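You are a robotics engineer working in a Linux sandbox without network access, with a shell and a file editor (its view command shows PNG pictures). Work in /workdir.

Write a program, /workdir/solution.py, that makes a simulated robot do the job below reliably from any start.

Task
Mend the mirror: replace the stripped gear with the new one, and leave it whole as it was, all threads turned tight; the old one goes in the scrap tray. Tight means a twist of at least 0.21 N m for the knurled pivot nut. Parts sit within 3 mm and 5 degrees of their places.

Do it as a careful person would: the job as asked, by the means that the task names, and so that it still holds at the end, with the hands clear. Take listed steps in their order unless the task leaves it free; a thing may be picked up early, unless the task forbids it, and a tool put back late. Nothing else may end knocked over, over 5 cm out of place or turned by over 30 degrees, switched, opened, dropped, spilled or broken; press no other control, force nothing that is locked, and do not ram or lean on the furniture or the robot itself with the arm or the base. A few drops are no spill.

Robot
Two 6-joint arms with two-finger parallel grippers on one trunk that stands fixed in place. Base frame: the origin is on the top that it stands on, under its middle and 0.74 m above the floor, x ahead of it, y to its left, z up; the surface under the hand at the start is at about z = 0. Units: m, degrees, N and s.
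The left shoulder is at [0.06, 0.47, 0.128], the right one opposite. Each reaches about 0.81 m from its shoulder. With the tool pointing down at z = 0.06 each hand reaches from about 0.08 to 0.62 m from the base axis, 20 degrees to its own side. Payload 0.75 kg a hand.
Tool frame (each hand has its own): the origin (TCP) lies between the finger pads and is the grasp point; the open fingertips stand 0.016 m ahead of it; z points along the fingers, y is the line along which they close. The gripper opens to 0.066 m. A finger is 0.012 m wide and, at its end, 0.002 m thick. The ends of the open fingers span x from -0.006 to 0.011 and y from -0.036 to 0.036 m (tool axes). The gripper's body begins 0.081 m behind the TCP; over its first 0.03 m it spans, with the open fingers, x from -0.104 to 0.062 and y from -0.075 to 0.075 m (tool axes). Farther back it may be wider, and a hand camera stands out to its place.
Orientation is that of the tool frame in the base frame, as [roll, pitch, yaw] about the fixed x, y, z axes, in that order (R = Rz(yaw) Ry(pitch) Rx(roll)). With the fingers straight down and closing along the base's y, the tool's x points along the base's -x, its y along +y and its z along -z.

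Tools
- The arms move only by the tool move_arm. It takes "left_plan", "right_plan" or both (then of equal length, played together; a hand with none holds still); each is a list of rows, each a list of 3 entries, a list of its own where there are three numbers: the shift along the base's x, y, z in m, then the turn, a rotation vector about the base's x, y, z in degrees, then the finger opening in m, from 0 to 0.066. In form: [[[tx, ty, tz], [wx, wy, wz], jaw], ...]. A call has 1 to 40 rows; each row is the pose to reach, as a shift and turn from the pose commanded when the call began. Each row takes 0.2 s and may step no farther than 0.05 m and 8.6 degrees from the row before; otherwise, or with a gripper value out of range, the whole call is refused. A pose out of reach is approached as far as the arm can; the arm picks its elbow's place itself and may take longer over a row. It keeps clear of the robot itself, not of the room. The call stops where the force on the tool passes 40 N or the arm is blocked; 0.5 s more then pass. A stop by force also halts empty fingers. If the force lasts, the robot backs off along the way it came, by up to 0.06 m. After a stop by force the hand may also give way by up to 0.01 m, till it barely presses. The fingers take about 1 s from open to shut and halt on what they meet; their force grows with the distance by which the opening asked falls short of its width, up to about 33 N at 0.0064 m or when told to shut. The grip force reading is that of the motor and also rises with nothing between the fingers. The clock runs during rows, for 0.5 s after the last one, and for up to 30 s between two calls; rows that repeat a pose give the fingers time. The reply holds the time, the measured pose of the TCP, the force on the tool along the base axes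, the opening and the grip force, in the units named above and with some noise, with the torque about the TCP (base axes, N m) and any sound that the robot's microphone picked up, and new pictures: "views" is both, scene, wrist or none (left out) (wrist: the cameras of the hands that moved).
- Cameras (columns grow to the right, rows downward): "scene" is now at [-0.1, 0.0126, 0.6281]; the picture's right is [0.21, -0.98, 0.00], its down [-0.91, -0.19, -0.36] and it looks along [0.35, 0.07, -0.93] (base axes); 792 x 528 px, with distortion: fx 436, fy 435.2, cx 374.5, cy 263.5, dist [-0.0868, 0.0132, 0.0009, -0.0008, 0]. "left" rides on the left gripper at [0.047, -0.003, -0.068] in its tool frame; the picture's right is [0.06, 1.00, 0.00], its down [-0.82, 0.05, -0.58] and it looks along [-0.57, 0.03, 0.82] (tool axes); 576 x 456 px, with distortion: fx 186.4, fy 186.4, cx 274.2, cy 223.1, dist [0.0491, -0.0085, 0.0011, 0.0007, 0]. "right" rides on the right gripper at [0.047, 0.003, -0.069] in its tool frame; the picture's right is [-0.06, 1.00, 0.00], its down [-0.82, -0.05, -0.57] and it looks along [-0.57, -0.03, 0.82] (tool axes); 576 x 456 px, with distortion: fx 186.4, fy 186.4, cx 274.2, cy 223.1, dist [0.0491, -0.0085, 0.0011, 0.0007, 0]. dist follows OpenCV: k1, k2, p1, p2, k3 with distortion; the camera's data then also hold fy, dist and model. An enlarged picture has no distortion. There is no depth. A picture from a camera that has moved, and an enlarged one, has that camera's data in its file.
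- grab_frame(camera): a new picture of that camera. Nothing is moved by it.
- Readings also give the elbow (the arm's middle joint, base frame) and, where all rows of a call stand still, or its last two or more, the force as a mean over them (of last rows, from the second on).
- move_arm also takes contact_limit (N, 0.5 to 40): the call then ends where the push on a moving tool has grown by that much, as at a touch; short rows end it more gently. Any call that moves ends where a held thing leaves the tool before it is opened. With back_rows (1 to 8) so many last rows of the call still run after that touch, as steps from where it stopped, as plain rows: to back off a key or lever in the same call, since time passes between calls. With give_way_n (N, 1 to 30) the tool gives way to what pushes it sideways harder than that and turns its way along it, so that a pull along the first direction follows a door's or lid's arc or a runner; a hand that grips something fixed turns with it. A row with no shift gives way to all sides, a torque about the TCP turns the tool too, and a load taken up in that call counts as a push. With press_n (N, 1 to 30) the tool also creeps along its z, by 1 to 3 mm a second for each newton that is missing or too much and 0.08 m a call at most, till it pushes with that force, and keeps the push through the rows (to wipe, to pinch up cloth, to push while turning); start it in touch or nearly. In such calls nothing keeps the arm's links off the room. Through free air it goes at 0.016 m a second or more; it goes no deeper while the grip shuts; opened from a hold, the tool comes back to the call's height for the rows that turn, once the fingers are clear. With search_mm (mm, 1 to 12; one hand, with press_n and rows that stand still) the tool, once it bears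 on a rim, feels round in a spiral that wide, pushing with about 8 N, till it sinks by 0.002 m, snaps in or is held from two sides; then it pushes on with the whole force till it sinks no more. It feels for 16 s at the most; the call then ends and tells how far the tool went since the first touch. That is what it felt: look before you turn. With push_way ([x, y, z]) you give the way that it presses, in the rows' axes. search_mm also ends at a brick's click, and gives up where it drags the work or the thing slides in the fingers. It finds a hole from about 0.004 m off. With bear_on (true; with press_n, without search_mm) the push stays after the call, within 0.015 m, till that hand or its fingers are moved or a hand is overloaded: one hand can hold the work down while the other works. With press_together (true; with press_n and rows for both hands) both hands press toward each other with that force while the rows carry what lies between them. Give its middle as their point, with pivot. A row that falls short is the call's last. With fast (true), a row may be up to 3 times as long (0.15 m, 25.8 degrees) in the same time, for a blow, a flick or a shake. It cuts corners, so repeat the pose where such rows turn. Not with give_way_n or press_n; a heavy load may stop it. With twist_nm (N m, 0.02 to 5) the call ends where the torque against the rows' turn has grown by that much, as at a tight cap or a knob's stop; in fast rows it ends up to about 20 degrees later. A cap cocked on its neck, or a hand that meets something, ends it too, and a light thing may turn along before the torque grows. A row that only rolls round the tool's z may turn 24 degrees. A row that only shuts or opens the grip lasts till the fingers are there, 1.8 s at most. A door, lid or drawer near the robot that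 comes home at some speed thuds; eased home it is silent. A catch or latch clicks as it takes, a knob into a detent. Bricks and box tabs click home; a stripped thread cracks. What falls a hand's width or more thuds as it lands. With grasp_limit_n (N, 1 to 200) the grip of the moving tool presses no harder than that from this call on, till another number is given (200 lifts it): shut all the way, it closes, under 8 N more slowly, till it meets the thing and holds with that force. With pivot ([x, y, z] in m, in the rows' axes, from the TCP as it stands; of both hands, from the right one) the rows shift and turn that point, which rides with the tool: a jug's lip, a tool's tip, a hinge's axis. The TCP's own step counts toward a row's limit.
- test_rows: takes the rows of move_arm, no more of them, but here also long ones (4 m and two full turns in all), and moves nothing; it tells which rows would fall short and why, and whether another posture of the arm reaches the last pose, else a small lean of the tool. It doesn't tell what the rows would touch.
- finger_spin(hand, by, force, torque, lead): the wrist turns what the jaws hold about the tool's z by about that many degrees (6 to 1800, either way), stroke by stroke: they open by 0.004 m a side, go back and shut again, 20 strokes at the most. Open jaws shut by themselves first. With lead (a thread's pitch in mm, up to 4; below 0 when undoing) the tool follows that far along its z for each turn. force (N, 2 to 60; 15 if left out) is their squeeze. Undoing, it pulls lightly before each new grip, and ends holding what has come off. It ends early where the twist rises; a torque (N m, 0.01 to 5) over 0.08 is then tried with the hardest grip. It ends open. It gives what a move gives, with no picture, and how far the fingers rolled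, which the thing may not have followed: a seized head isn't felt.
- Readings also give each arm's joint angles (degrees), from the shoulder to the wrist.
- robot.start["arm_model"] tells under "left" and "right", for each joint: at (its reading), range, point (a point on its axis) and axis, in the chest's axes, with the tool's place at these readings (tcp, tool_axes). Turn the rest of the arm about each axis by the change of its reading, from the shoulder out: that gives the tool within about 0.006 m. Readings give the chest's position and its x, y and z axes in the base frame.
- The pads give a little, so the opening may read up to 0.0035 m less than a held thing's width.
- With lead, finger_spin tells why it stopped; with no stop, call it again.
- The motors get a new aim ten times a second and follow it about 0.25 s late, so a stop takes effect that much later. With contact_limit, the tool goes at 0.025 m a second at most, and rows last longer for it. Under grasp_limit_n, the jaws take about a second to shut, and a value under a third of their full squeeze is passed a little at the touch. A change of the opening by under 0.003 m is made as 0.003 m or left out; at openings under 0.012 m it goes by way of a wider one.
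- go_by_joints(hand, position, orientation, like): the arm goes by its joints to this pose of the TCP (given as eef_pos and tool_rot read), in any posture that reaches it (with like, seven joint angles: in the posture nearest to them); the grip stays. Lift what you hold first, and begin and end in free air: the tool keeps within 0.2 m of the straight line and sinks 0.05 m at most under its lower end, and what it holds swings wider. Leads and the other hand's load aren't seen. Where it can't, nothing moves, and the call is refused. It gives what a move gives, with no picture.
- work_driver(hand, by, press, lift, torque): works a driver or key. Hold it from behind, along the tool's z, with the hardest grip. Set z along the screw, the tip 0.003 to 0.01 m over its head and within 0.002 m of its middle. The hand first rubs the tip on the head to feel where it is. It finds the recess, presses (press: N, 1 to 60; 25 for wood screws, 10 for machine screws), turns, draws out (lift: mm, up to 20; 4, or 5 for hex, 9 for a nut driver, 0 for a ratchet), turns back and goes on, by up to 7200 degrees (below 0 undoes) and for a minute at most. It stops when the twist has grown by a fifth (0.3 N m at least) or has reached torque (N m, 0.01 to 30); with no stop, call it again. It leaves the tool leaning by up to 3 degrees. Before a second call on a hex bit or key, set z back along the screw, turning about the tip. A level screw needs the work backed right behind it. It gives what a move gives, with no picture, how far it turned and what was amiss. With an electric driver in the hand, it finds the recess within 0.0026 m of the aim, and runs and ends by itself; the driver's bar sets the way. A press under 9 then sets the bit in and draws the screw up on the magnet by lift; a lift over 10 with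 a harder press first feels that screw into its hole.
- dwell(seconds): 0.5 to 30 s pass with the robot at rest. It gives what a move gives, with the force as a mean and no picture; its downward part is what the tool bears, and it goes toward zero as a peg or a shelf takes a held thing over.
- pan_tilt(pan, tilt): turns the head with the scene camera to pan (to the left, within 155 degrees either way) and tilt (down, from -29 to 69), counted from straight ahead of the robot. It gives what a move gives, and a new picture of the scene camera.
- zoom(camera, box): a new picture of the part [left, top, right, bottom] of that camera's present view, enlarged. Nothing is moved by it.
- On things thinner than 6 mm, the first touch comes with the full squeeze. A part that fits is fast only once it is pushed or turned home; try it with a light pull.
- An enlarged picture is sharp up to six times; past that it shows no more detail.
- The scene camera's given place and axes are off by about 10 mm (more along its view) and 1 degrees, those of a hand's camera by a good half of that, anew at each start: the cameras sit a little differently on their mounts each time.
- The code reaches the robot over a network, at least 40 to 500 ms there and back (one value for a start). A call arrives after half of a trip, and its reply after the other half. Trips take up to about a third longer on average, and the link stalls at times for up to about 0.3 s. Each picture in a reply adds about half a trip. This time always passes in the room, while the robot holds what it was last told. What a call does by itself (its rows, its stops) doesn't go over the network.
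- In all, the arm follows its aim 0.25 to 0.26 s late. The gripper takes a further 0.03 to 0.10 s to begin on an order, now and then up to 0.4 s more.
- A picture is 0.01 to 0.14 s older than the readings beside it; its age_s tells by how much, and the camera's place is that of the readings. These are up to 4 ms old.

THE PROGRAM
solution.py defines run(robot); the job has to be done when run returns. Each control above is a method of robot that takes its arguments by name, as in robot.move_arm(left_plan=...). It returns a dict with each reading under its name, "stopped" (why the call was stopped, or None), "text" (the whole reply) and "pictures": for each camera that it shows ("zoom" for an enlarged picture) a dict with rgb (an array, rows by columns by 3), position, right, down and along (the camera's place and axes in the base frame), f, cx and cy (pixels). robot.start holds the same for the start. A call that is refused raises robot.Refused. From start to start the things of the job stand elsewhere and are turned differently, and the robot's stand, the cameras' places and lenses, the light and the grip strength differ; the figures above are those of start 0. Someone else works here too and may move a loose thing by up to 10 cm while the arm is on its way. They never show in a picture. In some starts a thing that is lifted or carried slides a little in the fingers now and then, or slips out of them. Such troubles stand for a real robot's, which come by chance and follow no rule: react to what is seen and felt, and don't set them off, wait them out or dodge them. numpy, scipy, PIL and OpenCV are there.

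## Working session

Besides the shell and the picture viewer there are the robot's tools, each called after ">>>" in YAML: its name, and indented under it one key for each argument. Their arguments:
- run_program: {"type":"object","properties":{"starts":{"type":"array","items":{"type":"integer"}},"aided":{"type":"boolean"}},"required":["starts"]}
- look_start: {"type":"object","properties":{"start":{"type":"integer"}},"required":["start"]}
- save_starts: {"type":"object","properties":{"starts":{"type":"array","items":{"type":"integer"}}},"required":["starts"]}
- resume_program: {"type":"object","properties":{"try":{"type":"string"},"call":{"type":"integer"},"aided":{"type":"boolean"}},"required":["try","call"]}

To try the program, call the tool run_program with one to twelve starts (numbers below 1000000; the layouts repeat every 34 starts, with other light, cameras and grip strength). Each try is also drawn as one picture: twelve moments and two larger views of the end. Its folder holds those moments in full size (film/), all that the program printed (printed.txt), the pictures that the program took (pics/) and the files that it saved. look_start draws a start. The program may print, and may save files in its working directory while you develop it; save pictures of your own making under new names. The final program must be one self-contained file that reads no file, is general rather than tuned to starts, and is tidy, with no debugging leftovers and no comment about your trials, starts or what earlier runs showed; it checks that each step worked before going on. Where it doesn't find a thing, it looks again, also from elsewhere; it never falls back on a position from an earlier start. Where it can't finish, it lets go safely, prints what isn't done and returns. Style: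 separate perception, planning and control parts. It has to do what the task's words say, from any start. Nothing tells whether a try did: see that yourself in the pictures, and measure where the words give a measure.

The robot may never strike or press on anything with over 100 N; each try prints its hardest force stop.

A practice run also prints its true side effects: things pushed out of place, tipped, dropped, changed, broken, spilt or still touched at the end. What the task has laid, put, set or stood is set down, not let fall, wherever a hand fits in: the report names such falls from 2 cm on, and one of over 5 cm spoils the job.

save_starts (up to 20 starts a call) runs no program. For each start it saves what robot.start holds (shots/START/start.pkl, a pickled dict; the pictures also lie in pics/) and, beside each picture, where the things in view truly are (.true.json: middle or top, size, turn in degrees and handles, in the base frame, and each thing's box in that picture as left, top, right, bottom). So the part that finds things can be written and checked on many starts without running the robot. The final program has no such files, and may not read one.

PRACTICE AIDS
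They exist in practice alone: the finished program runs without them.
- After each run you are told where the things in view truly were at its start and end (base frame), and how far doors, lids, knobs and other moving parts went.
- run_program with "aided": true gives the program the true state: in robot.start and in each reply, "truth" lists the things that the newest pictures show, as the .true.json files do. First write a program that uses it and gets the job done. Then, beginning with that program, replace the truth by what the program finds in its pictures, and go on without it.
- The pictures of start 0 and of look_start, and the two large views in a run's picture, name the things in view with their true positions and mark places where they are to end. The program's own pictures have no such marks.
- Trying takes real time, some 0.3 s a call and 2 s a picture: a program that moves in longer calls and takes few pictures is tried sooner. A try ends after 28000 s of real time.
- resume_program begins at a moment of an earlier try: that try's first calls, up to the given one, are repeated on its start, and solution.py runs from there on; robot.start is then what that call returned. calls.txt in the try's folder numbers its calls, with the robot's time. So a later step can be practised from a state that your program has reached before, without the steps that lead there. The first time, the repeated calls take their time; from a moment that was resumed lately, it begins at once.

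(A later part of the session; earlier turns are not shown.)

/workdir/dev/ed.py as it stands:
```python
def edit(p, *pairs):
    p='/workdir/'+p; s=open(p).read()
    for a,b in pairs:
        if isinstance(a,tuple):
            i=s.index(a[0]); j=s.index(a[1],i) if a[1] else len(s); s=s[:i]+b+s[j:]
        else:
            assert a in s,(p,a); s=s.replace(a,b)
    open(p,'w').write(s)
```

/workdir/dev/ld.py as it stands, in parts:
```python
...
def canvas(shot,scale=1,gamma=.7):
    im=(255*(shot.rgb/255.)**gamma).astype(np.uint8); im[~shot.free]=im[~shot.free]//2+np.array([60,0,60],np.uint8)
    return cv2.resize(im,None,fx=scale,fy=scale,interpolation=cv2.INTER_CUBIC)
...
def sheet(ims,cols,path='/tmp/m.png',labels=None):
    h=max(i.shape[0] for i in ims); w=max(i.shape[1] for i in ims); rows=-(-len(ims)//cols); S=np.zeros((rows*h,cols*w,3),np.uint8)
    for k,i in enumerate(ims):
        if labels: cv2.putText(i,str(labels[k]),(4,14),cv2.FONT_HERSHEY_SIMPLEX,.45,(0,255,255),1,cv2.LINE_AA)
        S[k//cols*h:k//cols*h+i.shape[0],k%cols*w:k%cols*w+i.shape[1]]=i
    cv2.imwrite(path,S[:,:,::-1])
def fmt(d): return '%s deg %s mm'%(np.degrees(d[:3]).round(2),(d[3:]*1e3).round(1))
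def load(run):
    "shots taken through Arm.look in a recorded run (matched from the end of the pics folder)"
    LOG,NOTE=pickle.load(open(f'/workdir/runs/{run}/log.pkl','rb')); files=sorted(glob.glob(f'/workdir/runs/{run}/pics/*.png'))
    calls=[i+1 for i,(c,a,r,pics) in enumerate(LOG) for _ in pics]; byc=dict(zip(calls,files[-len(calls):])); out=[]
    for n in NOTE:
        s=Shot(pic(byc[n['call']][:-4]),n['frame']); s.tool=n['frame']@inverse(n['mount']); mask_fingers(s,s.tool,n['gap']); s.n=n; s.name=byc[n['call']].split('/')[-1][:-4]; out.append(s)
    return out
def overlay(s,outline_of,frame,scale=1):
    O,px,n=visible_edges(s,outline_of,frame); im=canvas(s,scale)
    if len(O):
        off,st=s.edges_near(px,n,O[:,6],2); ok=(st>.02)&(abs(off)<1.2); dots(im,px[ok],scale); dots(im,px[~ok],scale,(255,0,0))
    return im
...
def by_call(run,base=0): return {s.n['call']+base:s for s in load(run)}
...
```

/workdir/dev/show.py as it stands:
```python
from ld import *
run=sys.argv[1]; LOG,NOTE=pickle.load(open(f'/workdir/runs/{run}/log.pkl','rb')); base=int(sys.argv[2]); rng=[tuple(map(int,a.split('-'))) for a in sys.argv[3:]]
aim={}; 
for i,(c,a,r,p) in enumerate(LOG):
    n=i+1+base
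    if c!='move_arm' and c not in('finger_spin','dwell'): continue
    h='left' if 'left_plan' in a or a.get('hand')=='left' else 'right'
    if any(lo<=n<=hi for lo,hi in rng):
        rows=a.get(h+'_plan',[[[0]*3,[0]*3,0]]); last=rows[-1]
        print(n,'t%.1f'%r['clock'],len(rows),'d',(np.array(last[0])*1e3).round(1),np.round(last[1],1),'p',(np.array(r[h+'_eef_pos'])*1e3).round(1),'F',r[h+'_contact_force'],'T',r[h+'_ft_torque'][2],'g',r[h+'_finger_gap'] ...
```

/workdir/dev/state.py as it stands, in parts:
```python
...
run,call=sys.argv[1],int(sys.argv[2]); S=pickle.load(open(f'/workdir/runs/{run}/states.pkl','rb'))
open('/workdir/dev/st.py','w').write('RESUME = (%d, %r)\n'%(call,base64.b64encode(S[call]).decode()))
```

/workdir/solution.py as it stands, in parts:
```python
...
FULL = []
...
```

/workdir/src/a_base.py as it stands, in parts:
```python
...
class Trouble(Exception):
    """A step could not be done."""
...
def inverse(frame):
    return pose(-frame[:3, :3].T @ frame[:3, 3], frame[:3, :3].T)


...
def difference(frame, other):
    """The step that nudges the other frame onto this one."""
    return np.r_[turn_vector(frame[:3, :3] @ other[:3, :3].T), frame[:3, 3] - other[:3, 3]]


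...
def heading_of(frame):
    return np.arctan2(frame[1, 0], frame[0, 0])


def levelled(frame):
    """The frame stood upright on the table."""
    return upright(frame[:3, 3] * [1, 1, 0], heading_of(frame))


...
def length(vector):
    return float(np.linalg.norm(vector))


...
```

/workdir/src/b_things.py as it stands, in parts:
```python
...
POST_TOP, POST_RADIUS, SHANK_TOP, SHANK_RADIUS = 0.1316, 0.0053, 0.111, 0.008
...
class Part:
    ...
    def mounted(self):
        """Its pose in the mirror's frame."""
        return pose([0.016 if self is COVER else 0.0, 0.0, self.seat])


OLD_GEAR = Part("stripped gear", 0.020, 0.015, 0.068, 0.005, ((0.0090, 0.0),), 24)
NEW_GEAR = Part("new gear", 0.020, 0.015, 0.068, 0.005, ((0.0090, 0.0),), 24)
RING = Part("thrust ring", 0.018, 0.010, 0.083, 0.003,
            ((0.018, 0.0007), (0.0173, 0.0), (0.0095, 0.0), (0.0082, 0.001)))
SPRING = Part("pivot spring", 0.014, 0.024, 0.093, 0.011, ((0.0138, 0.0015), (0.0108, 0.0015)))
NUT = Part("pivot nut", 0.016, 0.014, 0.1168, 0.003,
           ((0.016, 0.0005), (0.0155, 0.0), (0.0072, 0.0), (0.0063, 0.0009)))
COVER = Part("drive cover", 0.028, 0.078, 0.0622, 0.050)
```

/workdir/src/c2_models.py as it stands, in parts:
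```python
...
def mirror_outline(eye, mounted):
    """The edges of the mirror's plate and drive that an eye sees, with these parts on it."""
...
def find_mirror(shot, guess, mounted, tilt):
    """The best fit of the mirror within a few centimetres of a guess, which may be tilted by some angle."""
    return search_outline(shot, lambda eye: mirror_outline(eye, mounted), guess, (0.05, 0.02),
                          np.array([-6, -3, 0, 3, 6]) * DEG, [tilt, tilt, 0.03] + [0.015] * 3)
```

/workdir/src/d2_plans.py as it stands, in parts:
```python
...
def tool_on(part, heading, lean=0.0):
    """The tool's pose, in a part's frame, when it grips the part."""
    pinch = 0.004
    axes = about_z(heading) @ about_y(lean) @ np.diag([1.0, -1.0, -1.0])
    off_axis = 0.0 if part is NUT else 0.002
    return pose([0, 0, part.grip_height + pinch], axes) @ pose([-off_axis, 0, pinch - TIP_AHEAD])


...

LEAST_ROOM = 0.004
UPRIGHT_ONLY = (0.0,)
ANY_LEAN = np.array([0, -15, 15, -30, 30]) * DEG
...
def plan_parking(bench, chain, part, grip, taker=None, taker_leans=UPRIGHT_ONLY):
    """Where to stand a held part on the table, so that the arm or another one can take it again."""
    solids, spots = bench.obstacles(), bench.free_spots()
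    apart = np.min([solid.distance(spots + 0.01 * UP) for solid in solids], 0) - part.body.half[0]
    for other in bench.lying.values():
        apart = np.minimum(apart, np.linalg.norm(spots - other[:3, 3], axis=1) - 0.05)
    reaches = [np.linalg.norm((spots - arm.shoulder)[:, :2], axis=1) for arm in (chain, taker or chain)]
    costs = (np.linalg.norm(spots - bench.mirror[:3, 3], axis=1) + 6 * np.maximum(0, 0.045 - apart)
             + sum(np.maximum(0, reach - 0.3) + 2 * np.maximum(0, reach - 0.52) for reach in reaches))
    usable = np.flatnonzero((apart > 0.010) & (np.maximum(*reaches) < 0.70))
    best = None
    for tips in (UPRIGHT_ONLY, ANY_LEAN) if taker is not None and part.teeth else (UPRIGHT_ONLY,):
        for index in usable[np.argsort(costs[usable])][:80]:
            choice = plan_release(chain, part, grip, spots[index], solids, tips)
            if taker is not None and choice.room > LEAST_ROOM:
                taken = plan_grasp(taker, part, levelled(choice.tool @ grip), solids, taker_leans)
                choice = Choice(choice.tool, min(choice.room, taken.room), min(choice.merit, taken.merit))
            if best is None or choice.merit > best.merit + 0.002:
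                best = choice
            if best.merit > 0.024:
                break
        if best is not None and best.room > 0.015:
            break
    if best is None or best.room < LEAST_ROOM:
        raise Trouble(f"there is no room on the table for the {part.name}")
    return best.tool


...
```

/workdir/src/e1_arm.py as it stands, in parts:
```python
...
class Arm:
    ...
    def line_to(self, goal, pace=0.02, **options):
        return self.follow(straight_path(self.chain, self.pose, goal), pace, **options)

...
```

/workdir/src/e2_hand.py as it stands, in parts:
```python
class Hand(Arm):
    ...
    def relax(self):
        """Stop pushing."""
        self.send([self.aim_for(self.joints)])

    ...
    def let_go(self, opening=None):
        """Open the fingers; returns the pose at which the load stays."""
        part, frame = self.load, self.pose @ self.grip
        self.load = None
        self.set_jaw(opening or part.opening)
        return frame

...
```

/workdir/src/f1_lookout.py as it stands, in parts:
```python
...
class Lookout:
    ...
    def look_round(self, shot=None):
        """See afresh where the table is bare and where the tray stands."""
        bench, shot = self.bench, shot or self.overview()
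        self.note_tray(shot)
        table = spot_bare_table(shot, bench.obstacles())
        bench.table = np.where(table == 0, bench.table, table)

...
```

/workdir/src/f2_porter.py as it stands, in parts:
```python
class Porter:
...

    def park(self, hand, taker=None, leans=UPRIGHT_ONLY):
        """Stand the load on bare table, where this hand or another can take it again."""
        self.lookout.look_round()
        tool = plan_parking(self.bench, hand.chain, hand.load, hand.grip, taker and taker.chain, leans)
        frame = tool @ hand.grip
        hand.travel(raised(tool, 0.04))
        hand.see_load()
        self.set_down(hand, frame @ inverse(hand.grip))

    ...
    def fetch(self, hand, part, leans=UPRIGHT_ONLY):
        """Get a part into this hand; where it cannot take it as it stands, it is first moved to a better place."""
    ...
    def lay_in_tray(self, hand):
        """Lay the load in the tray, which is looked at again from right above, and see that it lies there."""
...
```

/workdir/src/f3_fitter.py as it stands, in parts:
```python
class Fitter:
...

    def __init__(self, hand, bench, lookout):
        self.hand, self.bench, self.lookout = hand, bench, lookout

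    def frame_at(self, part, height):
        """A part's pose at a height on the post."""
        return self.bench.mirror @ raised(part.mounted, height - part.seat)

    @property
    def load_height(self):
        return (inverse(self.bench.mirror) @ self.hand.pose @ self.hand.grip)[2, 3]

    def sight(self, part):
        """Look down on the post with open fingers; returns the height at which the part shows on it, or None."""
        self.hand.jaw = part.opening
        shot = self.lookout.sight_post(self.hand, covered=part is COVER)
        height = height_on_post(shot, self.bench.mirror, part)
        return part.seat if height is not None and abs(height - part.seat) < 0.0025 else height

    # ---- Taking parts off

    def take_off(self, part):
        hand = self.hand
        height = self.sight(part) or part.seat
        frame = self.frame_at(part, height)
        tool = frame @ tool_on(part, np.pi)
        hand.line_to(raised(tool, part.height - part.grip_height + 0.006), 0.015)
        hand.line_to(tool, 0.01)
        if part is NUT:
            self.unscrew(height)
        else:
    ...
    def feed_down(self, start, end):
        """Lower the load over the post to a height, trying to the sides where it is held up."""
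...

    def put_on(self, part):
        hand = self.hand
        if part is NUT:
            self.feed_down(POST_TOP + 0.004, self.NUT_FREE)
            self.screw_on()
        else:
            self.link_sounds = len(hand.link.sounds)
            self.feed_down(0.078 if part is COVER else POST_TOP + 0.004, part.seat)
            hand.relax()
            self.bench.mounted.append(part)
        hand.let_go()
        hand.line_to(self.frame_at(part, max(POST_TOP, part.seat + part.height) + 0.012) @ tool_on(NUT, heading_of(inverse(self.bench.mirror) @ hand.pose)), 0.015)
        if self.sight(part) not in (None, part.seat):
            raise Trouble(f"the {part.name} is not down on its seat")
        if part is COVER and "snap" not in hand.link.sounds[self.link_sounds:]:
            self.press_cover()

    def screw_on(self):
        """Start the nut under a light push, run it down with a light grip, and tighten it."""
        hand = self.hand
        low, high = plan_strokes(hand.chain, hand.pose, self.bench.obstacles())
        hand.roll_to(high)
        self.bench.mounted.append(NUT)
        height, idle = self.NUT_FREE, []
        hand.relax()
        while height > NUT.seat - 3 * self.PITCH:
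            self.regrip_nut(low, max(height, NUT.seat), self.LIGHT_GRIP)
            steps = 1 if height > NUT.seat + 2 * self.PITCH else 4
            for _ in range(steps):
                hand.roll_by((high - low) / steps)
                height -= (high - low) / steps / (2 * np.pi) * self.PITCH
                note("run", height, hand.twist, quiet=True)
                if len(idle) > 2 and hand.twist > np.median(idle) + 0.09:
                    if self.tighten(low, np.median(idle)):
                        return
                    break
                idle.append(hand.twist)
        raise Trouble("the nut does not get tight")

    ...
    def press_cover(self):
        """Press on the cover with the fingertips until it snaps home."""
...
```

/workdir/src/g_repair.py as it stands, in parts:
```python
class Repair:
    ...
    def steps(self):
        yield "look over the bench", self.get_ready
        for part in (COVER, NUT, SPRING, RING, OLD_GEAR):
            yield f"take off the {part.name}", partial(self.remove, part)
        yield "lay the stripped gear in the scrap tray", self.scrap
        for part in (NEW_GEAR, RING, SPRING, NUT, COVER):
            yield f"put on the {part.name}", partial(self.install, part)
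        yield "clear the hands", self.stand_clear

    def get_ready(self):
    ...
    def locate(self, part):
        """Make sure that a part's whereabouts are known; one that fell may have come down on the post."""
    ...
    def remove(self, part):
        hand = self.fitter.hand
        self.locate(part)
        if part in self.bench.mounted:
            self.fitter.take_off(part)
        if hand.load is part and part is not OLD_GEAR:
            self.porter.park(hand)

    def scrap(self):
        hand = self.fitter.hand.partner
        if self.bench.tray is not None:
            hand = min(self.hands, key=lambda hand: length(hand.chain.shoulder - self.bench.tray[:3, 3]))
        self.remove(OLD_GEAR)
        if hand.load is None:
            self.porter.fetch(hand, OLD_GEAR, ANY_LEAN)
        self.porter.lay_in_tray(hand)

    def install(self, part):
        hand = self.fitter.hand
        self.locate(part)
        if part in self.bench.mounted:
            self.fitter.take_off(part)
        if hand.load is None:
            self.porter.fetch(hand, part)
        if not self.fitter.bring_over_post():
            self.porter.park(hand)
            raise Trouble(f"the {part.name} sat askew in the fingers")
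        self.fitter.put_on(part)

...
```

```bash
cd /workdir; cat > /tmp/e.py <<'EOF'
import sys; sys.path.insert(0,'/workdir/dev')
from ed import edit
edit('src/f3_fitter.py',
 (("    def put_on(self, part):","    def screw_on(self):"), '''    def put_on(self, part):
        hand, heard = self.hand, len(self.hand.link.sounds)
        if part is NUT:
            self.feed_down(POST_TOP + 0.004, self.NUT_FREE)
            self.screw_on()
        else:
            self.feed_down(0.078 if part is COVER else POST_TOP + 0.004, part.seat)
            hand.relax()
            self.bench.mounted.append(part)
        hand.let_go()
        self.withdraw(part)
        if self.sight(part) not in (None, part.seat):
            raise Trouble(f"the {part.name} is not down on its seat")
        if part is COVER and "snap" not in hand.link.sounds[heard:]:
            self.press_cover()

    def withdraw(self, part):
        """Draw the open fingers up along the post, clear of a part on it."""
        hand = self.hand
        clear = self.frame_at(part, max(POST_TOP, part.seat + part.height) + 0.012)
        hand.line_to(clear @ tool_on(NUT, heading_of(inverse(clear) @ hand.pose)), 0.015)

'''))
edit('src/g_repair.py',
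 ('''        yield "lay the stripped gear in the scrap tray", self.scrap
        for part in (NEW_GEAR, RING, SPRING, NUT, COVER):
            yield f"put on the {part.name}", partial(self.install, part)
''','''        for part in (NEW_GEAR, RING, SPRING, NUT, COVER):
            yield f"put on the {part.name}", partial(self.install, part)
        yield "lay the stripped gear in the scrap tray", self.scrap
'''),
 ('''        if hand.load is part and part is not OLD_GEAR:
            self.porter.park(hand)
''','''        if hand.load is part:
            self.porter.park(hand, self.scrapper if part is OLD_GEAR else None, ANY_LEAN, or_anywhere=True)
'''),
 (("    def scrap(self):","    def install(self"), '''    @property
    def scrapper(self):
        """The hand on the tray's side."""
        if self.bench.tray is None:
            return self.fitter.hand.partner
        return min(self.hands, key=lambda hand: length(hand.chain.shoulder - self.bench.tray[:3, 3]))

    def scrap(self):
        hand = self.scrapper
        self.locate(OLD_GEAR)
        if hand.load is None:
            self.porter.fetch(hand, OLD_GEAR, ANY_LEAN)
        self.porter.lay_in_tray(hand)

'''))
edit('src/d2_plans.py',
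 ('''    if best is None or best.room < LEAST_ROOM:
        raise Trouble(f"there is no room on the table for the {part.name}")
    return best.tool
''','''    if best is None:
        raise Trouble(f"there is no room on the table for the {part.name}")
    return best
'''),
 ("best.room > 0.015:","best.room > GOOD_ROOM:"),
 ("LEAST_ROOM = 0.004\n","LEAST_ROOM, GOOD_ROOM = 0.004, 0.015\n"))
edit('src/f2_porter.py',
 (("    def park(self","        frame = tool @ hand.grip"), '''    def park(self, hand, taker=None, leans=UPRIGHT_ONLY, or_anywhere=False):
        """Stand the load on bare table, where this hand or another can take it again."""
        self.lookout.look_round()
        plan = partial(plan_parking, self.bench, hand.chain, hand.load, hand.grip)
        choice = plan(taker and taker.chain, leans)
        if or_anywhere and choice.room < GOOD_ROOM:
            choice = plan()
        if choice.room < LEAST_ROOM:
            raise Trouble(f"there is no room on the table for the {hand.load.name}")
        tool = choice.tool
'''))
EOF
python3 /tmp/e.py && ./build.sh dev/rec.py && python3 -c "import solution"
```

```text
(no output)
```

>>> run_program:
  starts: [0]
  aided: true

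```text
start 0: the program ran to its end; ended at 679 s after 512 calls; force stops 0; side effects: none; picture: runs/022_start0/film.png
truly, at the start (base frame, m): new gear middle [0.078, 0.246, 0.008], turned -74.0 degrees; drive cover middle [0.135, 0.085, 0.101], turned -90.0 degrees; scrap top [0.227, -0.158, 0.004], turned -59.0 degrees; paint tin middle [0.645, 0.62, 0.03], turned -84.0 degrees; parts box middle [0.635, -0.43, 0.035], turned -85.0 degrees
truly, at the end (base frame, m): drive cover middle [0.135, 0.085, 0.101], turned -90.0 degrees; stripped gear middle [0.226, -0.159, 0.012], turned -172.0 degrees; scrap top [0.227, -0.158, 0.004], turned -59.0 degrees; scrap tray middle [0.227, -0.158, 0.014], turned -59.0 degrees; parts box middle [0.635, -0.43, 0.035], turned -85.0 degrees
The mirror is mended, and the stripped gear lies in the scrap tray.
```

```bash
cd /workdir; cat runs/022_start0/notes.txt | grep -v -E "feel|stroke|\] run " | head -150; cat runs/022_start0/printed.txt | tail -20
```

```text
== look over the bench call 2 t 0.0
[3] spot mirror [0.14, 0.54]
[3] spot board [0.45, 0.91]
[3] spot tray 0.9460
[11] find mirror left 0.85/308 [1.7 1.2 2.5] deg [-9.5  8.5 -1.4] mm
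[11] offsets [-0.6, -0.1, -0.2, 0.8, -1.7, 1.0]
[13] sight post  0.80/208 [-0.2 -0.   0. ] deg [ 0.4 -1.  -0.2] mm
[13] offsets [-0.6, -0.1, -0.2, 0.8, -1.4, 1.0]
[14] spot tray 0.9426
[15] search new gear 1.00/144 [-0.4 -0.6  5.9] deg [-6.5 -9.9 20.9] mm [0.0826 0.2588 0.    ]
== take off the drive cover call 15 t 18.8
[17] sight post  0.81/208 [ 0. -0.  0.] deg [-0.1 -0.1  0. ] mm
[17] on post drive cover 0.8629 -0.1000
[21] SOUND pop
[22] load drive cover 0.93/97 [ 0.   0.5 -0.1] deg [-0.1  0.1 -0.5] mm
[23] spot tray 0.9405
[25] load drive cover 0.90/97 [ 0.2 -0.  -0. ] deg [-0.5 -0.1 -0.4] mm
[33] rest drive cover 0.0002
== take off the pivot nut call 36 t 46.8
[39] sight post  0.82/558 [0.4 0.1 0. ] deg [-0.1 -0.5  1.7] mm
[39] on post pivot nut 0.8654 1.0000
[77] pull 0.0008 -22.8000
[85] pull 0.0016 -21.3000
[92] pull 0.0032 -7.7000
[100] pull 0.0039 -4.8000
[102] load pivot nut 0.62/156 [-0.2  0.5  0. ] deg [ 0.3 -0.5 -0.6] mm
[103] spot tray 0.9362
[105] load pivot nut 0.64/156 [ 0.  -0.2 -0. ] deg [-0.1  0.1  0.1] mm
[112] rest pivot nut 0.0016
== take off the pivot spring call 115 t 169.5
[118] sight post  0.83/588 [ 0.  -0.1 -0. ] deg [ 0.3 -0.1  0. ] mm
[118] on post pivot spring 0.8478 -0.6000
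[123] load pivot spring 0.79/123 [ 0.2 -1.9  0.1] deg [-1.5  0.2  0.5] mm
[124] spot tray 0.9362
[126] load pivot spring 0.69/123 [-0.1 -0.1 -0. ] deg [ 0.1 -0.1 -0.1] mm
[133] rest pivot spring 0.0011
== take off the thrust ring call 136 t 194.8
[139] sight post  0.82/603 [-0.   0.1 -0. ] deg [-0.3  0.3  0.1] mm
[139] on post thrust ring 0.7925 0.8000
[144] load thrust ring 0.69/162 [-0.  -0.5 -0. ] deg [-0.9  0.  -0.5] mm
[145] spot tray 0.9363
[147] load thrust ring 0.69/162 [ 0.1 -0.1  0. ] deg [-0.  -0.1  0. ] mm
[154] rest thrust ring 0.0018
== take off the stripped gear call 157 t 221.3
[160] sight post  0.81/604 [-0.  -0.1 -0. ] deg [-0.2 -0.   0. ] mm
[160] on post stripped gear 0.7768 1.7000
[165] load stripped gear 0.81/124 [ 0.1  0.1 -5.6] deg [-0.6  0.2 -0.7] mm
[166] spot tray 0.9391
[168] load stripped gear 0.77/123 [-0.1 -0.1  0.2] deg [ 0.1 -0.3 -0.1] mm
[175] rest stripped gear 0.0030
== put on the new gear call 178 t 251.5
[180] find new gear 0.93/144 [ 0.5  0.6 -0. ] deg [7.  0.5 2.6] mm
[182] find new gear 0.95/144 [ 0.7  0.2 15. ] deg [ 0.3 -0.9 -0.3] mm
[189] load new gear 0.92/126 [-0.2  0.7  0.1] deg [-0.1  0.   0.2] mm
[191] load new gear 0.92/125 [-0.1 -0.  -0.3] deg [0. 0. 0.] mm
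[191] square [-0.9  0.2 -0. ] deg [0.1 0.  0.4] mm
[222] fed 0.6000 14.8000 [-0.1 -0.1  0. ] deg [ 0.4 -0.3  0. ] mm
[228] sight post  0.81/603 [ 0. -0.  0.] deg [0.5 0.  0. ] mm
[228] on post new gear 0.9821 1.4000
== put on the thrust ring call 228 t 302.9
[230] find thrust ring 0.91/189 [-0.5 -0.2 -0.1] deg [-1.3  0.3  3. ] mm
[232] find thrust ring 0.76/191 [-0.  -0.2 -0. ] deg [ 0.9  0.  -0.6] mm
[237] load thrust ring 0.72/166 [-0.1 -0.1 -0. ] deg [-0.5  0.2  0.8] mm
[239] load thrust ring 0.73/166 [-0.1  0.1 -0. ] deg [ 0.1 -0.1 -0.2] mm
[239] square [-0.1  0.2  0. ] deg [-0.1 -0.1 -0.5] mm
[265] fed 0.3000 16.4000 [-0.3  0.   0.3] deg [ 0.4 -0.4  0. ] mm
[271] sight post  0.82/601 [ 0.  0. -0.] deg [-0.   0.1 -0.2] mm
[271] on post thrust ring 0.8679 0.9000
== put on the pivot spring call 271 t 349.5
[273] find pivot spring 0.95/149 [-0.3  0.9 -0. ] deg [-1.7  0.1 -0.1] mm
[275] find pivot spring 0.86/149 [-0.4  0.8  0. ] deg [ 0.6 -0.7  0.5] mm
[281] load pivot spring 0.66/117 [ 0.1 -1.7  0.1] deg [-1.2 -0.   0.6] mm
[283] load pivot spring 0.76/114 [-0.1 -0.4 -0.1] deg [ 0.6 -0.  -1.4] mm
[283] square [ 0.6  2.  -0. ] deg [ 0.3 -0.1 -0.7] mm
[308] fed -0.8000 17.4000 [-0.8 -0.1 -0.1] deg [-0.   0.4  0. ] mm
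[314] sight post  0.84/588 [-0. -0.  0.] deg [-0.1 -0.2 -0.1] mm
[314] on post pivot spring 0.4783 0.7000
== put on the pivot nut call 314 t 395.1
[316] find pivot nut 0.87/196 [-0.  -0.4  0. ] deg [-1.2  1.   2.2] mm
[318] find pivot nut 0.76/197 [-0.3  0.6  0. ] deg [ 0.5 -0.8 -0.7] mm
[325] load pivot nut 0.63/153 [ 0.3  1.  -0.1] deg [-0.6  0.1 -0.2] mm
[327] load pivot nut 0.67/153 [-0.3  0.1  0.1] deg [ 0.2 -0.1 -0.2] mm
[327] square [0.8 0.2 0. ] deg [ 0.1 -0.1 -1. ] mm
[336] fed 1.1000 17.4000 [-0.2 -0.2 -0. ] deg [ 0.1 -0.2 -0. ] mm
[400] tighten 0.1750 0.0550
[405] tighten 0.1825 0.0550
[410] tighten 0.1725 0.0550
[415] tighten 0.2125 0.0550
[420] tighten 0.1550 0.0550
[421] tighten 0.1650 0.0550
[422] tighten 0.1350 0.0550
[423] tighten 0.0350 0.0550
[424] tighten 0.0950 0.0550
[429] tighten 0.1525 0.0550
[434] tighten 0.2175 0.0550
[439] tighten 0.3150 0.0550
[444] sight post  0.81/568 [ 0.   0.  -0.1] deg [-0.1  0.2  0.5] mm
[444] on post pivot nut 0.8831 0.3000
== put on the drive cover call 444 t 577.1
[446] find drive cover 1.00/124 [ 0.2 -0.  -0.1] deg [-0.   2.  -0.7] mm
[448] find drive cover 1.00/124 [ 0.4 -0.2 -0. ] deg [-0.1 -0.4  0.6] mm
[454] load drive cover 0.98/96 [0.3 0.7 0.2] deg [-0.5 -0.  -0.3] mm
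[456] load drive cover 0.93/96 [-0.3  0.  -0. ] deg [ 0.2  0.1 -0.2] mm
[456] square [-0.3 -0.8 -0. ] deg [-0.8  0.3 -0.5] mm
[467] fed -0.1000 15.6000 [-0.4  0.   0.2] deg [ 0.4 -0.   0. ] mm
[472] sight post  0.80/208 [-0.5  0.   0. ] deg [-0.1  0.5 -1. ] mm
[472] on post drive cover 0.8548 0.1000
[476] SOUND snap
[476] pressed 0.0040 15.5000
[479] sight post  0.80/207 [-0.  -0.1 -0. ] deg [-0.1 -0.2 -1.2] mm
[479] on post drive cover 0.8629 -0.1000
== lay the stripped gear in the scrap tray call 479 t 620.8
[485] find mirror right 0.58/190 [ 0.2 -0.7  4.5] deg [  2.6 -29.2  -4. ] mm
[485] offsets [0.9, 2.1, -4.2, 0.9, 2.0, 6.4]
[487] find stripped gear 0.76/144 [-1.5  0.4 15. ] deg [-3.  -0.4  2. ] mm
[489] find stripped gear 0.79/144 [-2.7  0.1  0.2] deg [ 0.8  3.7 -0.8] mm
[494] load stripped gear 0.15/128 [ -0.2   0.5 -11. ] deg [-0.1 -0.2  0.1] mm
[495] spot tray 0.9405
[497] spot tray 0.9394
[498] load stripped gear 0.73/132 [-0.4  1.8  0.4] deg [-3.4 -0.8  0.7] mm
[505] rest stripped gear 0.0044
[510] spot tray 0.9594
[511] in tray 0.82/144 [-0.5 -0.  -0.3] deg [ 0.  -6.   9.9] mm [0.0024 0.0025 0.0139]
== clear the hands call 511 t 674.2
The mirror is mended, and the stripped gear lies in the scrap tray.
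```

View /workdir/runs/022_start0/film.png

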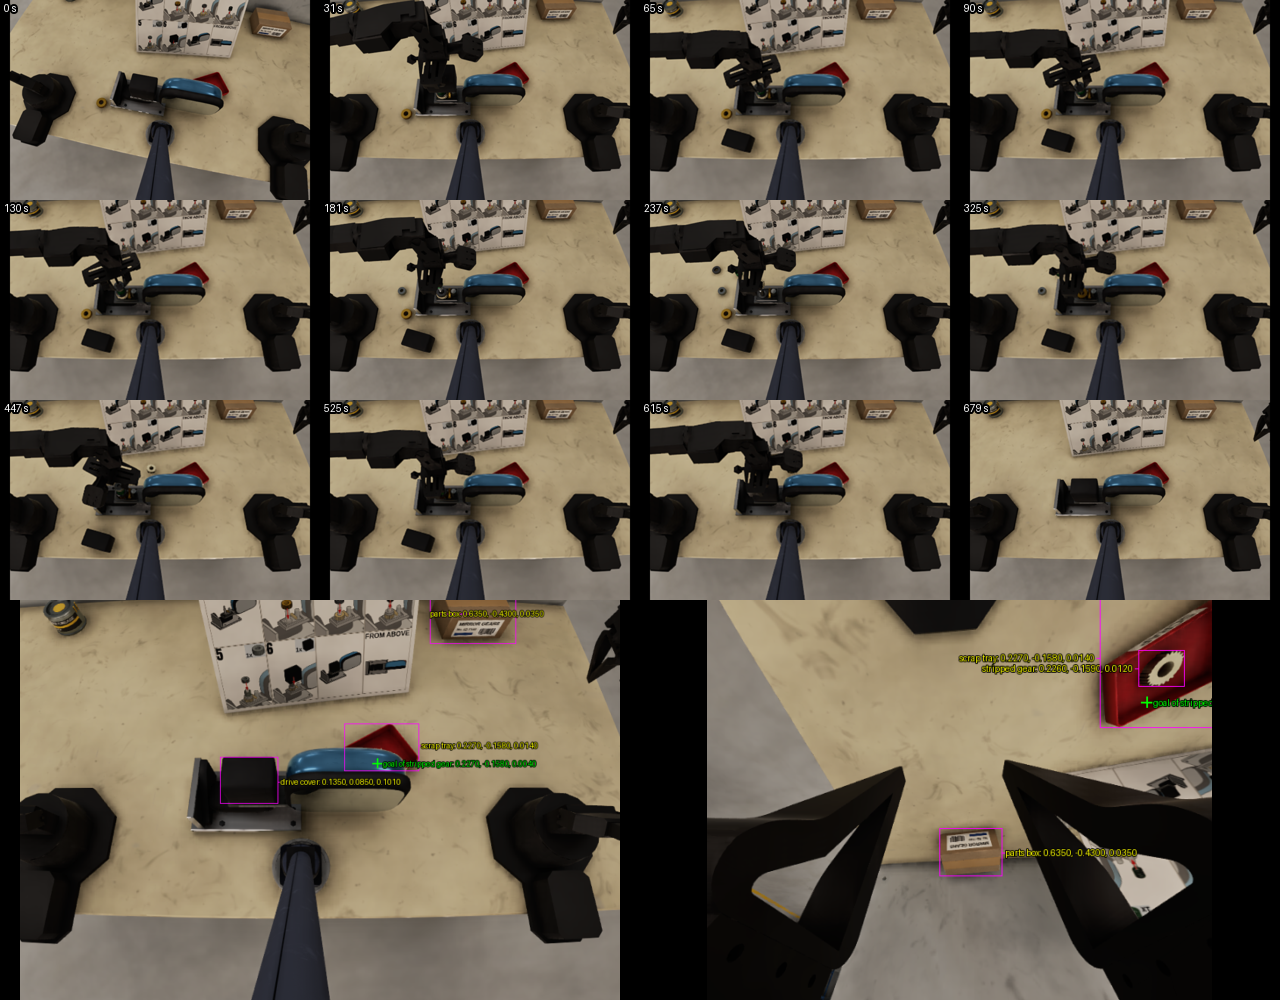

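```bash
cd /workdir
grep -E "\] run " runs/022_start0/notes.txt | tr '\n' ';'; echo; cd dev; python3 show.py 022_start0 0 336-345 385-441; ls -la --time-style=full-iso ../runs/022_start0/ ; ls -la --time-style=full-iso ../solution.py
```

```text
[344] run 0.1259 0.0800;[350] run 0.1249 0.0500;[354] run 0.1238 0.0900;[360] run 0.1227 0.0700;[364] run 0.1217 -0.0200;[369] run 0.1206 0.0600;[374] run 0.1195 0.0000;[378] run 0.1192 0.0400;[379] run 0.1190 0.0400;[380] run 0.1187 0.0700;[381] run 0.1184 0.0800;[386] run 0.1182 0.0300;[387] run 0.1179 0.0300;[388] run 0.1176 0.0200;[389] run 0.1174 0.0900;[394] run 0.1171 0.0600;[395] run 0.1168 0.2000;
336 t422.3 2 d [ 0.   0.  -2.3] [ 0. -0.  0.] p [139.4 108.1 146. ] F [-0.6, 1.2, 17.4] T 0.0 g 0.0301 32.5 roll -11.2  
337 t424.0 5 d [0. 0. 0.] [  -2.2    0.8 -107.5] p [139.7 108.  145. ] F [0.2, -1.3, 12.5] T 0.09 g 0.0302 33.1 roll -118.4  
338 t424.7 1 d [ 0.2 -1.4 11.2] [-1.4 -0.3  0.4] p [139.7 108.  145. ] F [1.5, -4.7, 1.0] T 0.0 g 0.0302 33.0 roll -118.5  
339 t426.1 1 d [0. 0. 0.] [0. 0. 0.] p [139.5 107.9 145.1] F [-0.5, 1.0, 0.0] T -0.03 g 0.0422 0.1 roll -118.4  
340 t428.9 10 d [0. 0. 0.] [  -2.2   -2.3 -140.4] p [139.5 107.1 145.4] F [0.5, -1.1, -0.1] T 0.0 g 0.0422 0.0 roll 101.1  
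341 t430.1 3 d [-0.4  0.2  1. ] [ 1.5 -0.  -0.1] p [139.4 107.4 148.1] F [0.6, 2.3, -2.4] T -0.03 g 0.0422 0.0 roll 101.8  
342 t431.2 3 d [-0.   0.4 -1. ] [ 0.2  0.1 -0.2] p [139.  108.3 147. ] F [0.1, 1.1, -0.5] T 0.02 g 0.0422 0.0 roll 101.4  
343 t432.8 1 d [0. 0. 0.] [0. 0. 0.] p [139.7 107.8 146.9] F [-0.6, 0.9, 0.3] T -0.03 g 0.0314 9.6 roll 101.1 {'grasp_limit_n': 12} 
344 t435.7 11 d [0. 0. 0.] [  2.4  -1.9 140. ] p [139.4 107.8 146.4] F [-0.7, 3.8, 0.7] T 0.08 g 0.0314 10.1 roll -118.1  
345 t436.7 1 d [0. 0. 0.] [0. 0. 0.] p [139.6 107.7 146.5] F [-0.8, 2.7, -1.6] T 0.02 g 0.0422 0.0 roll -118.8  
385 t510.4 1 d [0. 0. 0.] [0. 0. 0.] p [140.2 108.  137. ] F [0.9, -0.6, 0.5] T -0.01 g 0.0314 10.4 roll 100.4 {'grasp_limit_n': 12} 
386 t511.6 3 d [0. 0. 0.] [ -0.9   0.9 -55. ] p [140.1 107.5 137.1] F [-0.5, -1.3, 0.3] T 0.03 g 0.0314 9.9 roll 46.0  
387 t513.0 3 d [0. 0. 0.] [ -0.9   0.9 -55. ] p [139.7 107.6 137. ] F [0.4, -2.9, -0.8] T 0.03 g 0.0312 9.0 roll -9.2  
388 t514.7 3 d [0. 0. 0.] [ -0.9   0.9 -55. ] p [140.7 108.5 137. ] F [-0.6, 4.4, 0.1] T 0.02 g 0.0306 9.8 roll -64.1  
389 t515.8 3 d [0. 0. 0.] [ -0.9   0.9 -55. ] p [140.8 107.4 136.9] F [0.2, 0.7, -0.4] T 0.09 g 0.0306 9.8 roll -118.7  
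390 t516.8 1 d [0. 0. 0.] [0. 0. 0.] p [140.5 109.  137.4] F [-1.5, 6.4, -2.8] T -0.03 g 0.0416 0.0 roll -119.1  
391 t519.6 11 d [0. 0. 0.] [  -2.4    2.2 -139.4] p [140.2 107.9 137. ] F [0.6, -2.7, -0.3] T -0.02 g 0.0416 0.1 roll 100.8  
392 t520.7 3 d [-0.   0.1 -0.8] [ 0.   0.  -0.4] p [139.8 108.1 136.8] F [-0.8, -0.9, 0.1] T 0.0 g 0.0416 0.1 roll 100.7  
393 t522.3 1 d [0. 0. 0.] [0. 0. 0.] p [139.8 107.8 136.8] F [-0.2, -0.1, -0.5] T 0.01 g 0.0315 9.5 roll 100.7 {'grasp_limit_n': 12} 
394 t523.5 3 d [0. 0. 0.] [ -1.    0.9 -55. ] p [139.8 107.6 136.6] F [0.0, -0.6, 0.3] T 0.06 g 0.0314 9.7 roll 46.3  
395 t525.1 3 d [0. 0. 0.] [ -1.    0.9 -55. ] p [139.5 108.1 136.7] F [-0.5, 1.1, 0.6] T 0.2 g 0.0307 9.7 roll -8.1  
396 t526.1 1 d [0. 0. 0.] [0. 0. 0.] p [139.5 108.2 136.8] F [-1.1, 0.4, -2.1] T -0.05 g 0.0418 0.1 roll -9.6  
397 t527.9 6 d [0. 0. 0.] [  1.9  -1.9 110.4] p [140.2 108.4 136.9] F [1.7, -5.0, 1.5] T 0.01 g 0.0418 0.0 roll 101.1  
398 t529.1 3 d [-0.2  0.1 -0.9] [ 0.   0.  -0.2] p [139.3 108.6 135.7] F [0.0, 0.8, -1.7] T 0.03 g 0.0418 0.1 roll 100.9  
399 t530.1 1 d [0. 0. 0.] [0. 0. 0.] p [139.6 107.8 136. ] F [1.0, -3.0, 0.1] T -0.01 g 0.031 33.2 roll 101.0 {'grasp_limit_n': 200} 
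400 t530.8 1 d [0. 0. 0.] [-0.  0. -2.] p [139.6 107.9 136. ] F [0.3, -3.6, -0.6] T 0.23 g 0.031 33.0 roll 100.7  
401 t531.6 1 d [0. 0. 0.] [-0.  0. -2.] p [139.6 107.9 136. ] F [-0.1, -1.4, -0.5] T 0.35 g 0.031 32.8 roll 99.1  
402 t532.7 1 d [0. 0. 0.] [0 0 0] p [ 259.5 -470.4  267.7] F [0.3, 0.1, 1.0] T -0.01 g 0.0659 0.0 roll -0.2 {'seconds': 0.5} 
403 t533.7 1 d [0. 0. 0.] [0 0 0] p [ 259.5 -470.4  267.7] F [-0.5, -0.3, 0.4] T 0.03 g 0.0659 0.1 roll -0.2 {'seconds': 0.5} 
404 t534.8 1 d [0. 0. 0.] [0 0 0] p [ 259.5 -470.4  267.7] F [-0.2, -0.6, -0.3] T 0.02 g 0.0659 0.0 roll -0.2 {'seconds': 0.5} 
405 t535.9 1 d [0. 0. 0.] [0 0 0] p [ 259.5 -470.4  267.7] F [-0.1, -1.2, -0.7] T 0.02 g 0.0659 0.0 roll -0.2 {'seconds': 0.5} 
406 t536.7 1 d [0. 0. 0.] [-0.  0. -2.] p [140. 108. 136.] F [0.3, -3.7, -0.4] T 0.3 g 0.031 33.1 roll 96.8  
407 t537.7 1 d [0. 0. 0.] [0 0 0] p [ 259.5 -470.4  267.7] F [-0.2, -1.0, -0.3] T -0.02 g 0.0659 0.0 roll -0.2 {'seconds': 0.5} 
408 t539.0 1 d [0. 0. 0.] [0 0 0] p [ 259.5 -470.4  267.7] F [0.2, -0.1, 0.1] T -0.01 g 0.0659 0.1 roll -0.2 {'seconds': 0.5} 
409 t540.1 1 d [0. 0. 0.] [0 0 0] p [ 259.5 -470.4  267.7] F [0.3, 0.1, 0.2] T 0.0 g 0.0659 0.0 roll -0.2 {'seconds': 0.5} 
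410 t541.1 1 d [0. 0. 0.] [0 0 0] p [ 259.5 -470.4  267.7] F [0.8, 0.4, -0.6] T 0.01 g 0.0659 0.0 roll -0.2 {'seconds': 0.5} 
411 t542.2 1 d [0. 0. 0.] [-0.  0. -2.] p [140.3 107.8 135.9] F [-0.8, -0.3, 0.1] T 0.37 g 0.031 32.7 roll 95.3  
412 t543.2 1 d [0. 0. 0.] [0 0 0] p [ 259.5 -470.4  267.7] F [-0.2, -0.6, 0.1] T -0.02 g 0.0659 0.1 roll -0.2 {'seconds': 0.5} 
413 t544.3 1 d [0. 0. 0.] [0 0 0] p [ 259.5 -470.4  267.7] F [0.2, -0.1, 0.1] T -0.01 g 0.0659 0.0 roll -0.2 {'seconds': 0.5} 
414 t545.4 1 d [0. 0. 0.] [0 0 0] p [ 259.5 -470.4  267.7] F [0.0, 0.3, 0.0] T -0.04 g 0.0659 0.1 roll -0.2 {'seconds': 0.5} 
415 t546.5 1 d [0. 0. 0.] [0 0 0] p [ 259.5 -470.4  267.7] F [-0.3, 0.3, -0.2] T -0.01 g 0.0659 0.0 roll -0.2 {'seconds': 0.5} 
416 t547.2 1 d [0. 0. 0.] [-0.  0. -2.] p [140.4 107.8 135.9] F [-0.7, 0.6, -0.2] T 0.27 g 0.031 33.3 roll 93.0  
417 t548.3 1 d [0. 0. 0.] [0 0 0] p [ 259.5 -470.4  267.7] F [-0.9, -0.1, 0.1] T 0.0 g 0.0659 0.1 roll -0.2 {'seconds': 0.5} 
418 t549.4 1 d [0. 0. 0.] [0 0 0] p [ 259.5 -470.4  267.7] F [0.5, -0.6, 0.2] T 0.03 g 0.0659 0.3 roll -0.2 {'seconds': 0.5} 
419 t550.5 1 d [0. 0. 0.] [0 0 0] p [ 259.5 -470.4  267.7] F [0.5, 0.8, -0.1] T 0.0 g 0.0659 0.0 roll -0.2 {'seconds': 0.5} 
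420 t551.7 1 d [0. 0. 0.] [0 0 0] p [ 259.5 -470.4  267.7] F [-0.4, 0.5, 0.9] T 0.02 g 0.0659 0.2 roll -0.2 {'seconds': 0.5} 
421 t552.5 1 d [0. 0. 0.] [-0.  0. -2.] p [140.5 107.8 136. ] F [0.0, 0.3, -0.3] T 0.22 g 0.0309 32.6 roll 90.6  
422 t553.2 1 d [0. 0. 0.] [-0.  0. -2.] p [140.9 107.9 136.1] F [1.8, -5.4, 0.0] T 0.19 g 0.0307 33.1 roll 88.3  
423 t554.0 1 d [0. 0. 0.] [-0.  0. -2.] p [141.2 107.9 136.1] F [1.9, -5.6, -0.6] T 0.09 g 0.0306 33.0 roll 86.0  
424 t554.8 1 d [0. 0. 0.] [-0.  0. -2.] p [141.3 107.8 136.1] F [1.5, -1.1, 0.2] T 0.15 g 0.0304 32.8 roll 84.2  
425 t555.6 1 d [0. 0. 0.] [-0.  0. -2.] p [141.3 107.8 136.1] F [0.2, -1.2, 0.2] T 0.3 g 0.0302 32.6 roll 82.7  
426 t556.6 1 d [0. 0. 0.] [0 0 0] p [ 259.5 -470.4  267.7] F [0.7, -0.1, -0.7] T -0.01 g 0.0659 0.0 roll -0.2 {'seconds': 0.5} 
427 t557.7 1 d [0. 0. 0.] [0 0 0] p [ 259.5 -470.4  267.7] F [-0.1, -0.5, -0.1] T -0.02 g 0.0659 0.1 roll -0.2 {'seconds': 0.5} 
428 t558.8 1 d [0. 0. 0.] [0 0 0] p [ 259.5 -470.4  267.7] F [-0.4, -0.9, 0.5] T -0.01 g 0.0659 0.1 roll -0.2 {'seconds': 0.5} 
429 t559.9 1 d [0. 0. 0.] [0 0 0] p [ 259.5 -470.4  267.7] F [0.1, -0.2, -0.2] T -0.04 g 0.0659 0.1 roll -0.2 {'seconds': 0.5} 
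430 t560.6 1 d [0. 0. 0.] [-0.  0. -2.] p [141.1 107.7 136.1] F [2.5, -6.0, 0.6] T 0.32 g 0.0302 32.9 roll 81.5  
431 t561.7 1 d [0. 0. 0.] [0 0 0] p [ 259.5 -470.4  267.7] F [-0.1, 0.2, -0.4] T -0.03 g 0.0659 0.1 roll -0.2 {'seconds': 0.5} 
432 t562.8 1 d [0. 0. 0.] [0 0 0] p [ 259.5 -470.4  267.7] F [0.5, 0.1, 0.9] T 0.02 g 0.0659 0.0 roll -0.2 {'seconds': 0.5} 
433 t563.8 1 d [0. 0. 0.] [0 0 0] p [ 259.5 -470.4  267.7] F [-0.6, 0.7, -0.3] T 0.02 g 0.0659 0.0 roll -0.2 {'seconds': 0.5} 
434 t564.9 1 d [0. 0. 0.] [0 0 0] p [ 259.5 -470.4  267.7] F [0.5, -0.8, -0.1] T 0.01 g 0.0659 0.1 roll -0.2 {'seconds': 0.5} 
435 t565.7 1 d [0. 0. 0.] [-0.  0. -2.] p [140.9 107.7 136.1] F [0.2, -4.5, 0.2] T 0.46 g 0.0302 33.2 roll 80.1  
436 t566.8 1 d [0. 0. 0.] [0 0 0] p [ 259.5 -470.4  267.7] F [0.5, -0.2, 0.2] T -0.01 g 0.0659 0.0 roll -0.2 {'seconds': 0.5} 
437 t567.8 1 d [0. 0. 0.] [0 0 0] p [ 259.5 -470.4  267.7] F [-0.4, -0.8, -0.2] T -0.03 g 0.0659 0.1 roll -0.2 {'seconds': 0.5} 
438 t568.9 1 d [0. 0. 0.] [0 0 0] p [ 259.5 -470.4  267.7] F [-0.5, -1.2, 0.3] T -0.01 g 0.0659 0.0 roll -0.2 {'seconds': 0.5} 
439 t570.0 1 d [0. 0. 0.] [0 0 0] p [ 259.5 -470.4  267.7] F [0.3, 0.0, 1.1] T -0.02 g 0.0659 0.1 roll -0.2 {'seconds': 0.5} 
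440 t571.4 1 d [0. 0. 0.] [0. 0. 0.] p [140.8 107.6 136.2] F [-0.7, 1.3, 0.3] T -0.03 g 0.0502 0.0 roll 78.9  
441 t572.7 4 d [-0.1 -0.1 26.7] [-0.  0.  2.] p [138.5 108.7 161. ] F [-0.5, 0.5, -4.1] T 0.01 g 0.0502 0.0 roll 79.4  
total 2748
drwxr-xr-x  4 agent agent    4096 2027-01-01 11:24:43.783505081 +0000 .
drwxr-xr-x 26 agent agent    4096 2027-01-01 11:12:32.211478343 +0000 ..
-rw-r--r--  1 agent agent   10255 1970-01-01 00:00:00.000000000 +0000 calls.txt
drwxr-xr-x  2 agent agent    4096 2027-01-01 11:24:43.743505080 +0000 film
-rw-r--r--  1 agent agent 1237756 1970-01-01 00:00:00.000000000 +0000 film.png
-rw-r--r--  1 agent agent 1372904 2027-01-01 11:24:22.431504301 +0000 log.pkl
-rw-r--r--  1 agent agent   10832 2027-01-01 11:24:22.435957332 +0000 notes.txt
drwxr-xr-x  2 agent agent    4096 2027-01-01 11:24:19.511853476 +0000 pics
-rw-r--r--  1 agent agent      68 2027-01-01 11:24:22.423504300 +0000 printed.txt
-rw-r--r--  1 agent agent   95399 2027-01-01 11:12:32.215680634 +0000 solution.py
-rw-r--r--  1 agent agent   49785 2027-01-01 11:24:22.435882202 +0000 states.pkl
-rw-r--r-- 1 agent agent 95399 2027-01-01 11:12:10.312312470 +0000 ../solution.py
```

```bash
cd /workdir/dev; cat > t1.py <<'EOF'
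from ld import *
S=by_call('022_start0'); print(sorted(S)[-12:])
s=S[485]; M=levelled(s.n['mirror']); f=find_mirror(s,M,[COVER],.03); print(f.support,fmt(difference(f.frame,M)))
ims=[overlay(s,lambda e:mirror_outline(e,[COVER]),f.frame)]
for c in (487,494,498):
    s=S[c]; ims.append(canvas(s))
sheet(ims,2)
EOF
python3 t1.py
```

```text
[472, 479, 482, 484, 485, 487, 489, 494, 497, 498, 510, 511]
0.5842105263157895 [ 0.17 -0.74  4.46] deg [  2.6 -29.2  -4. ] mm
```

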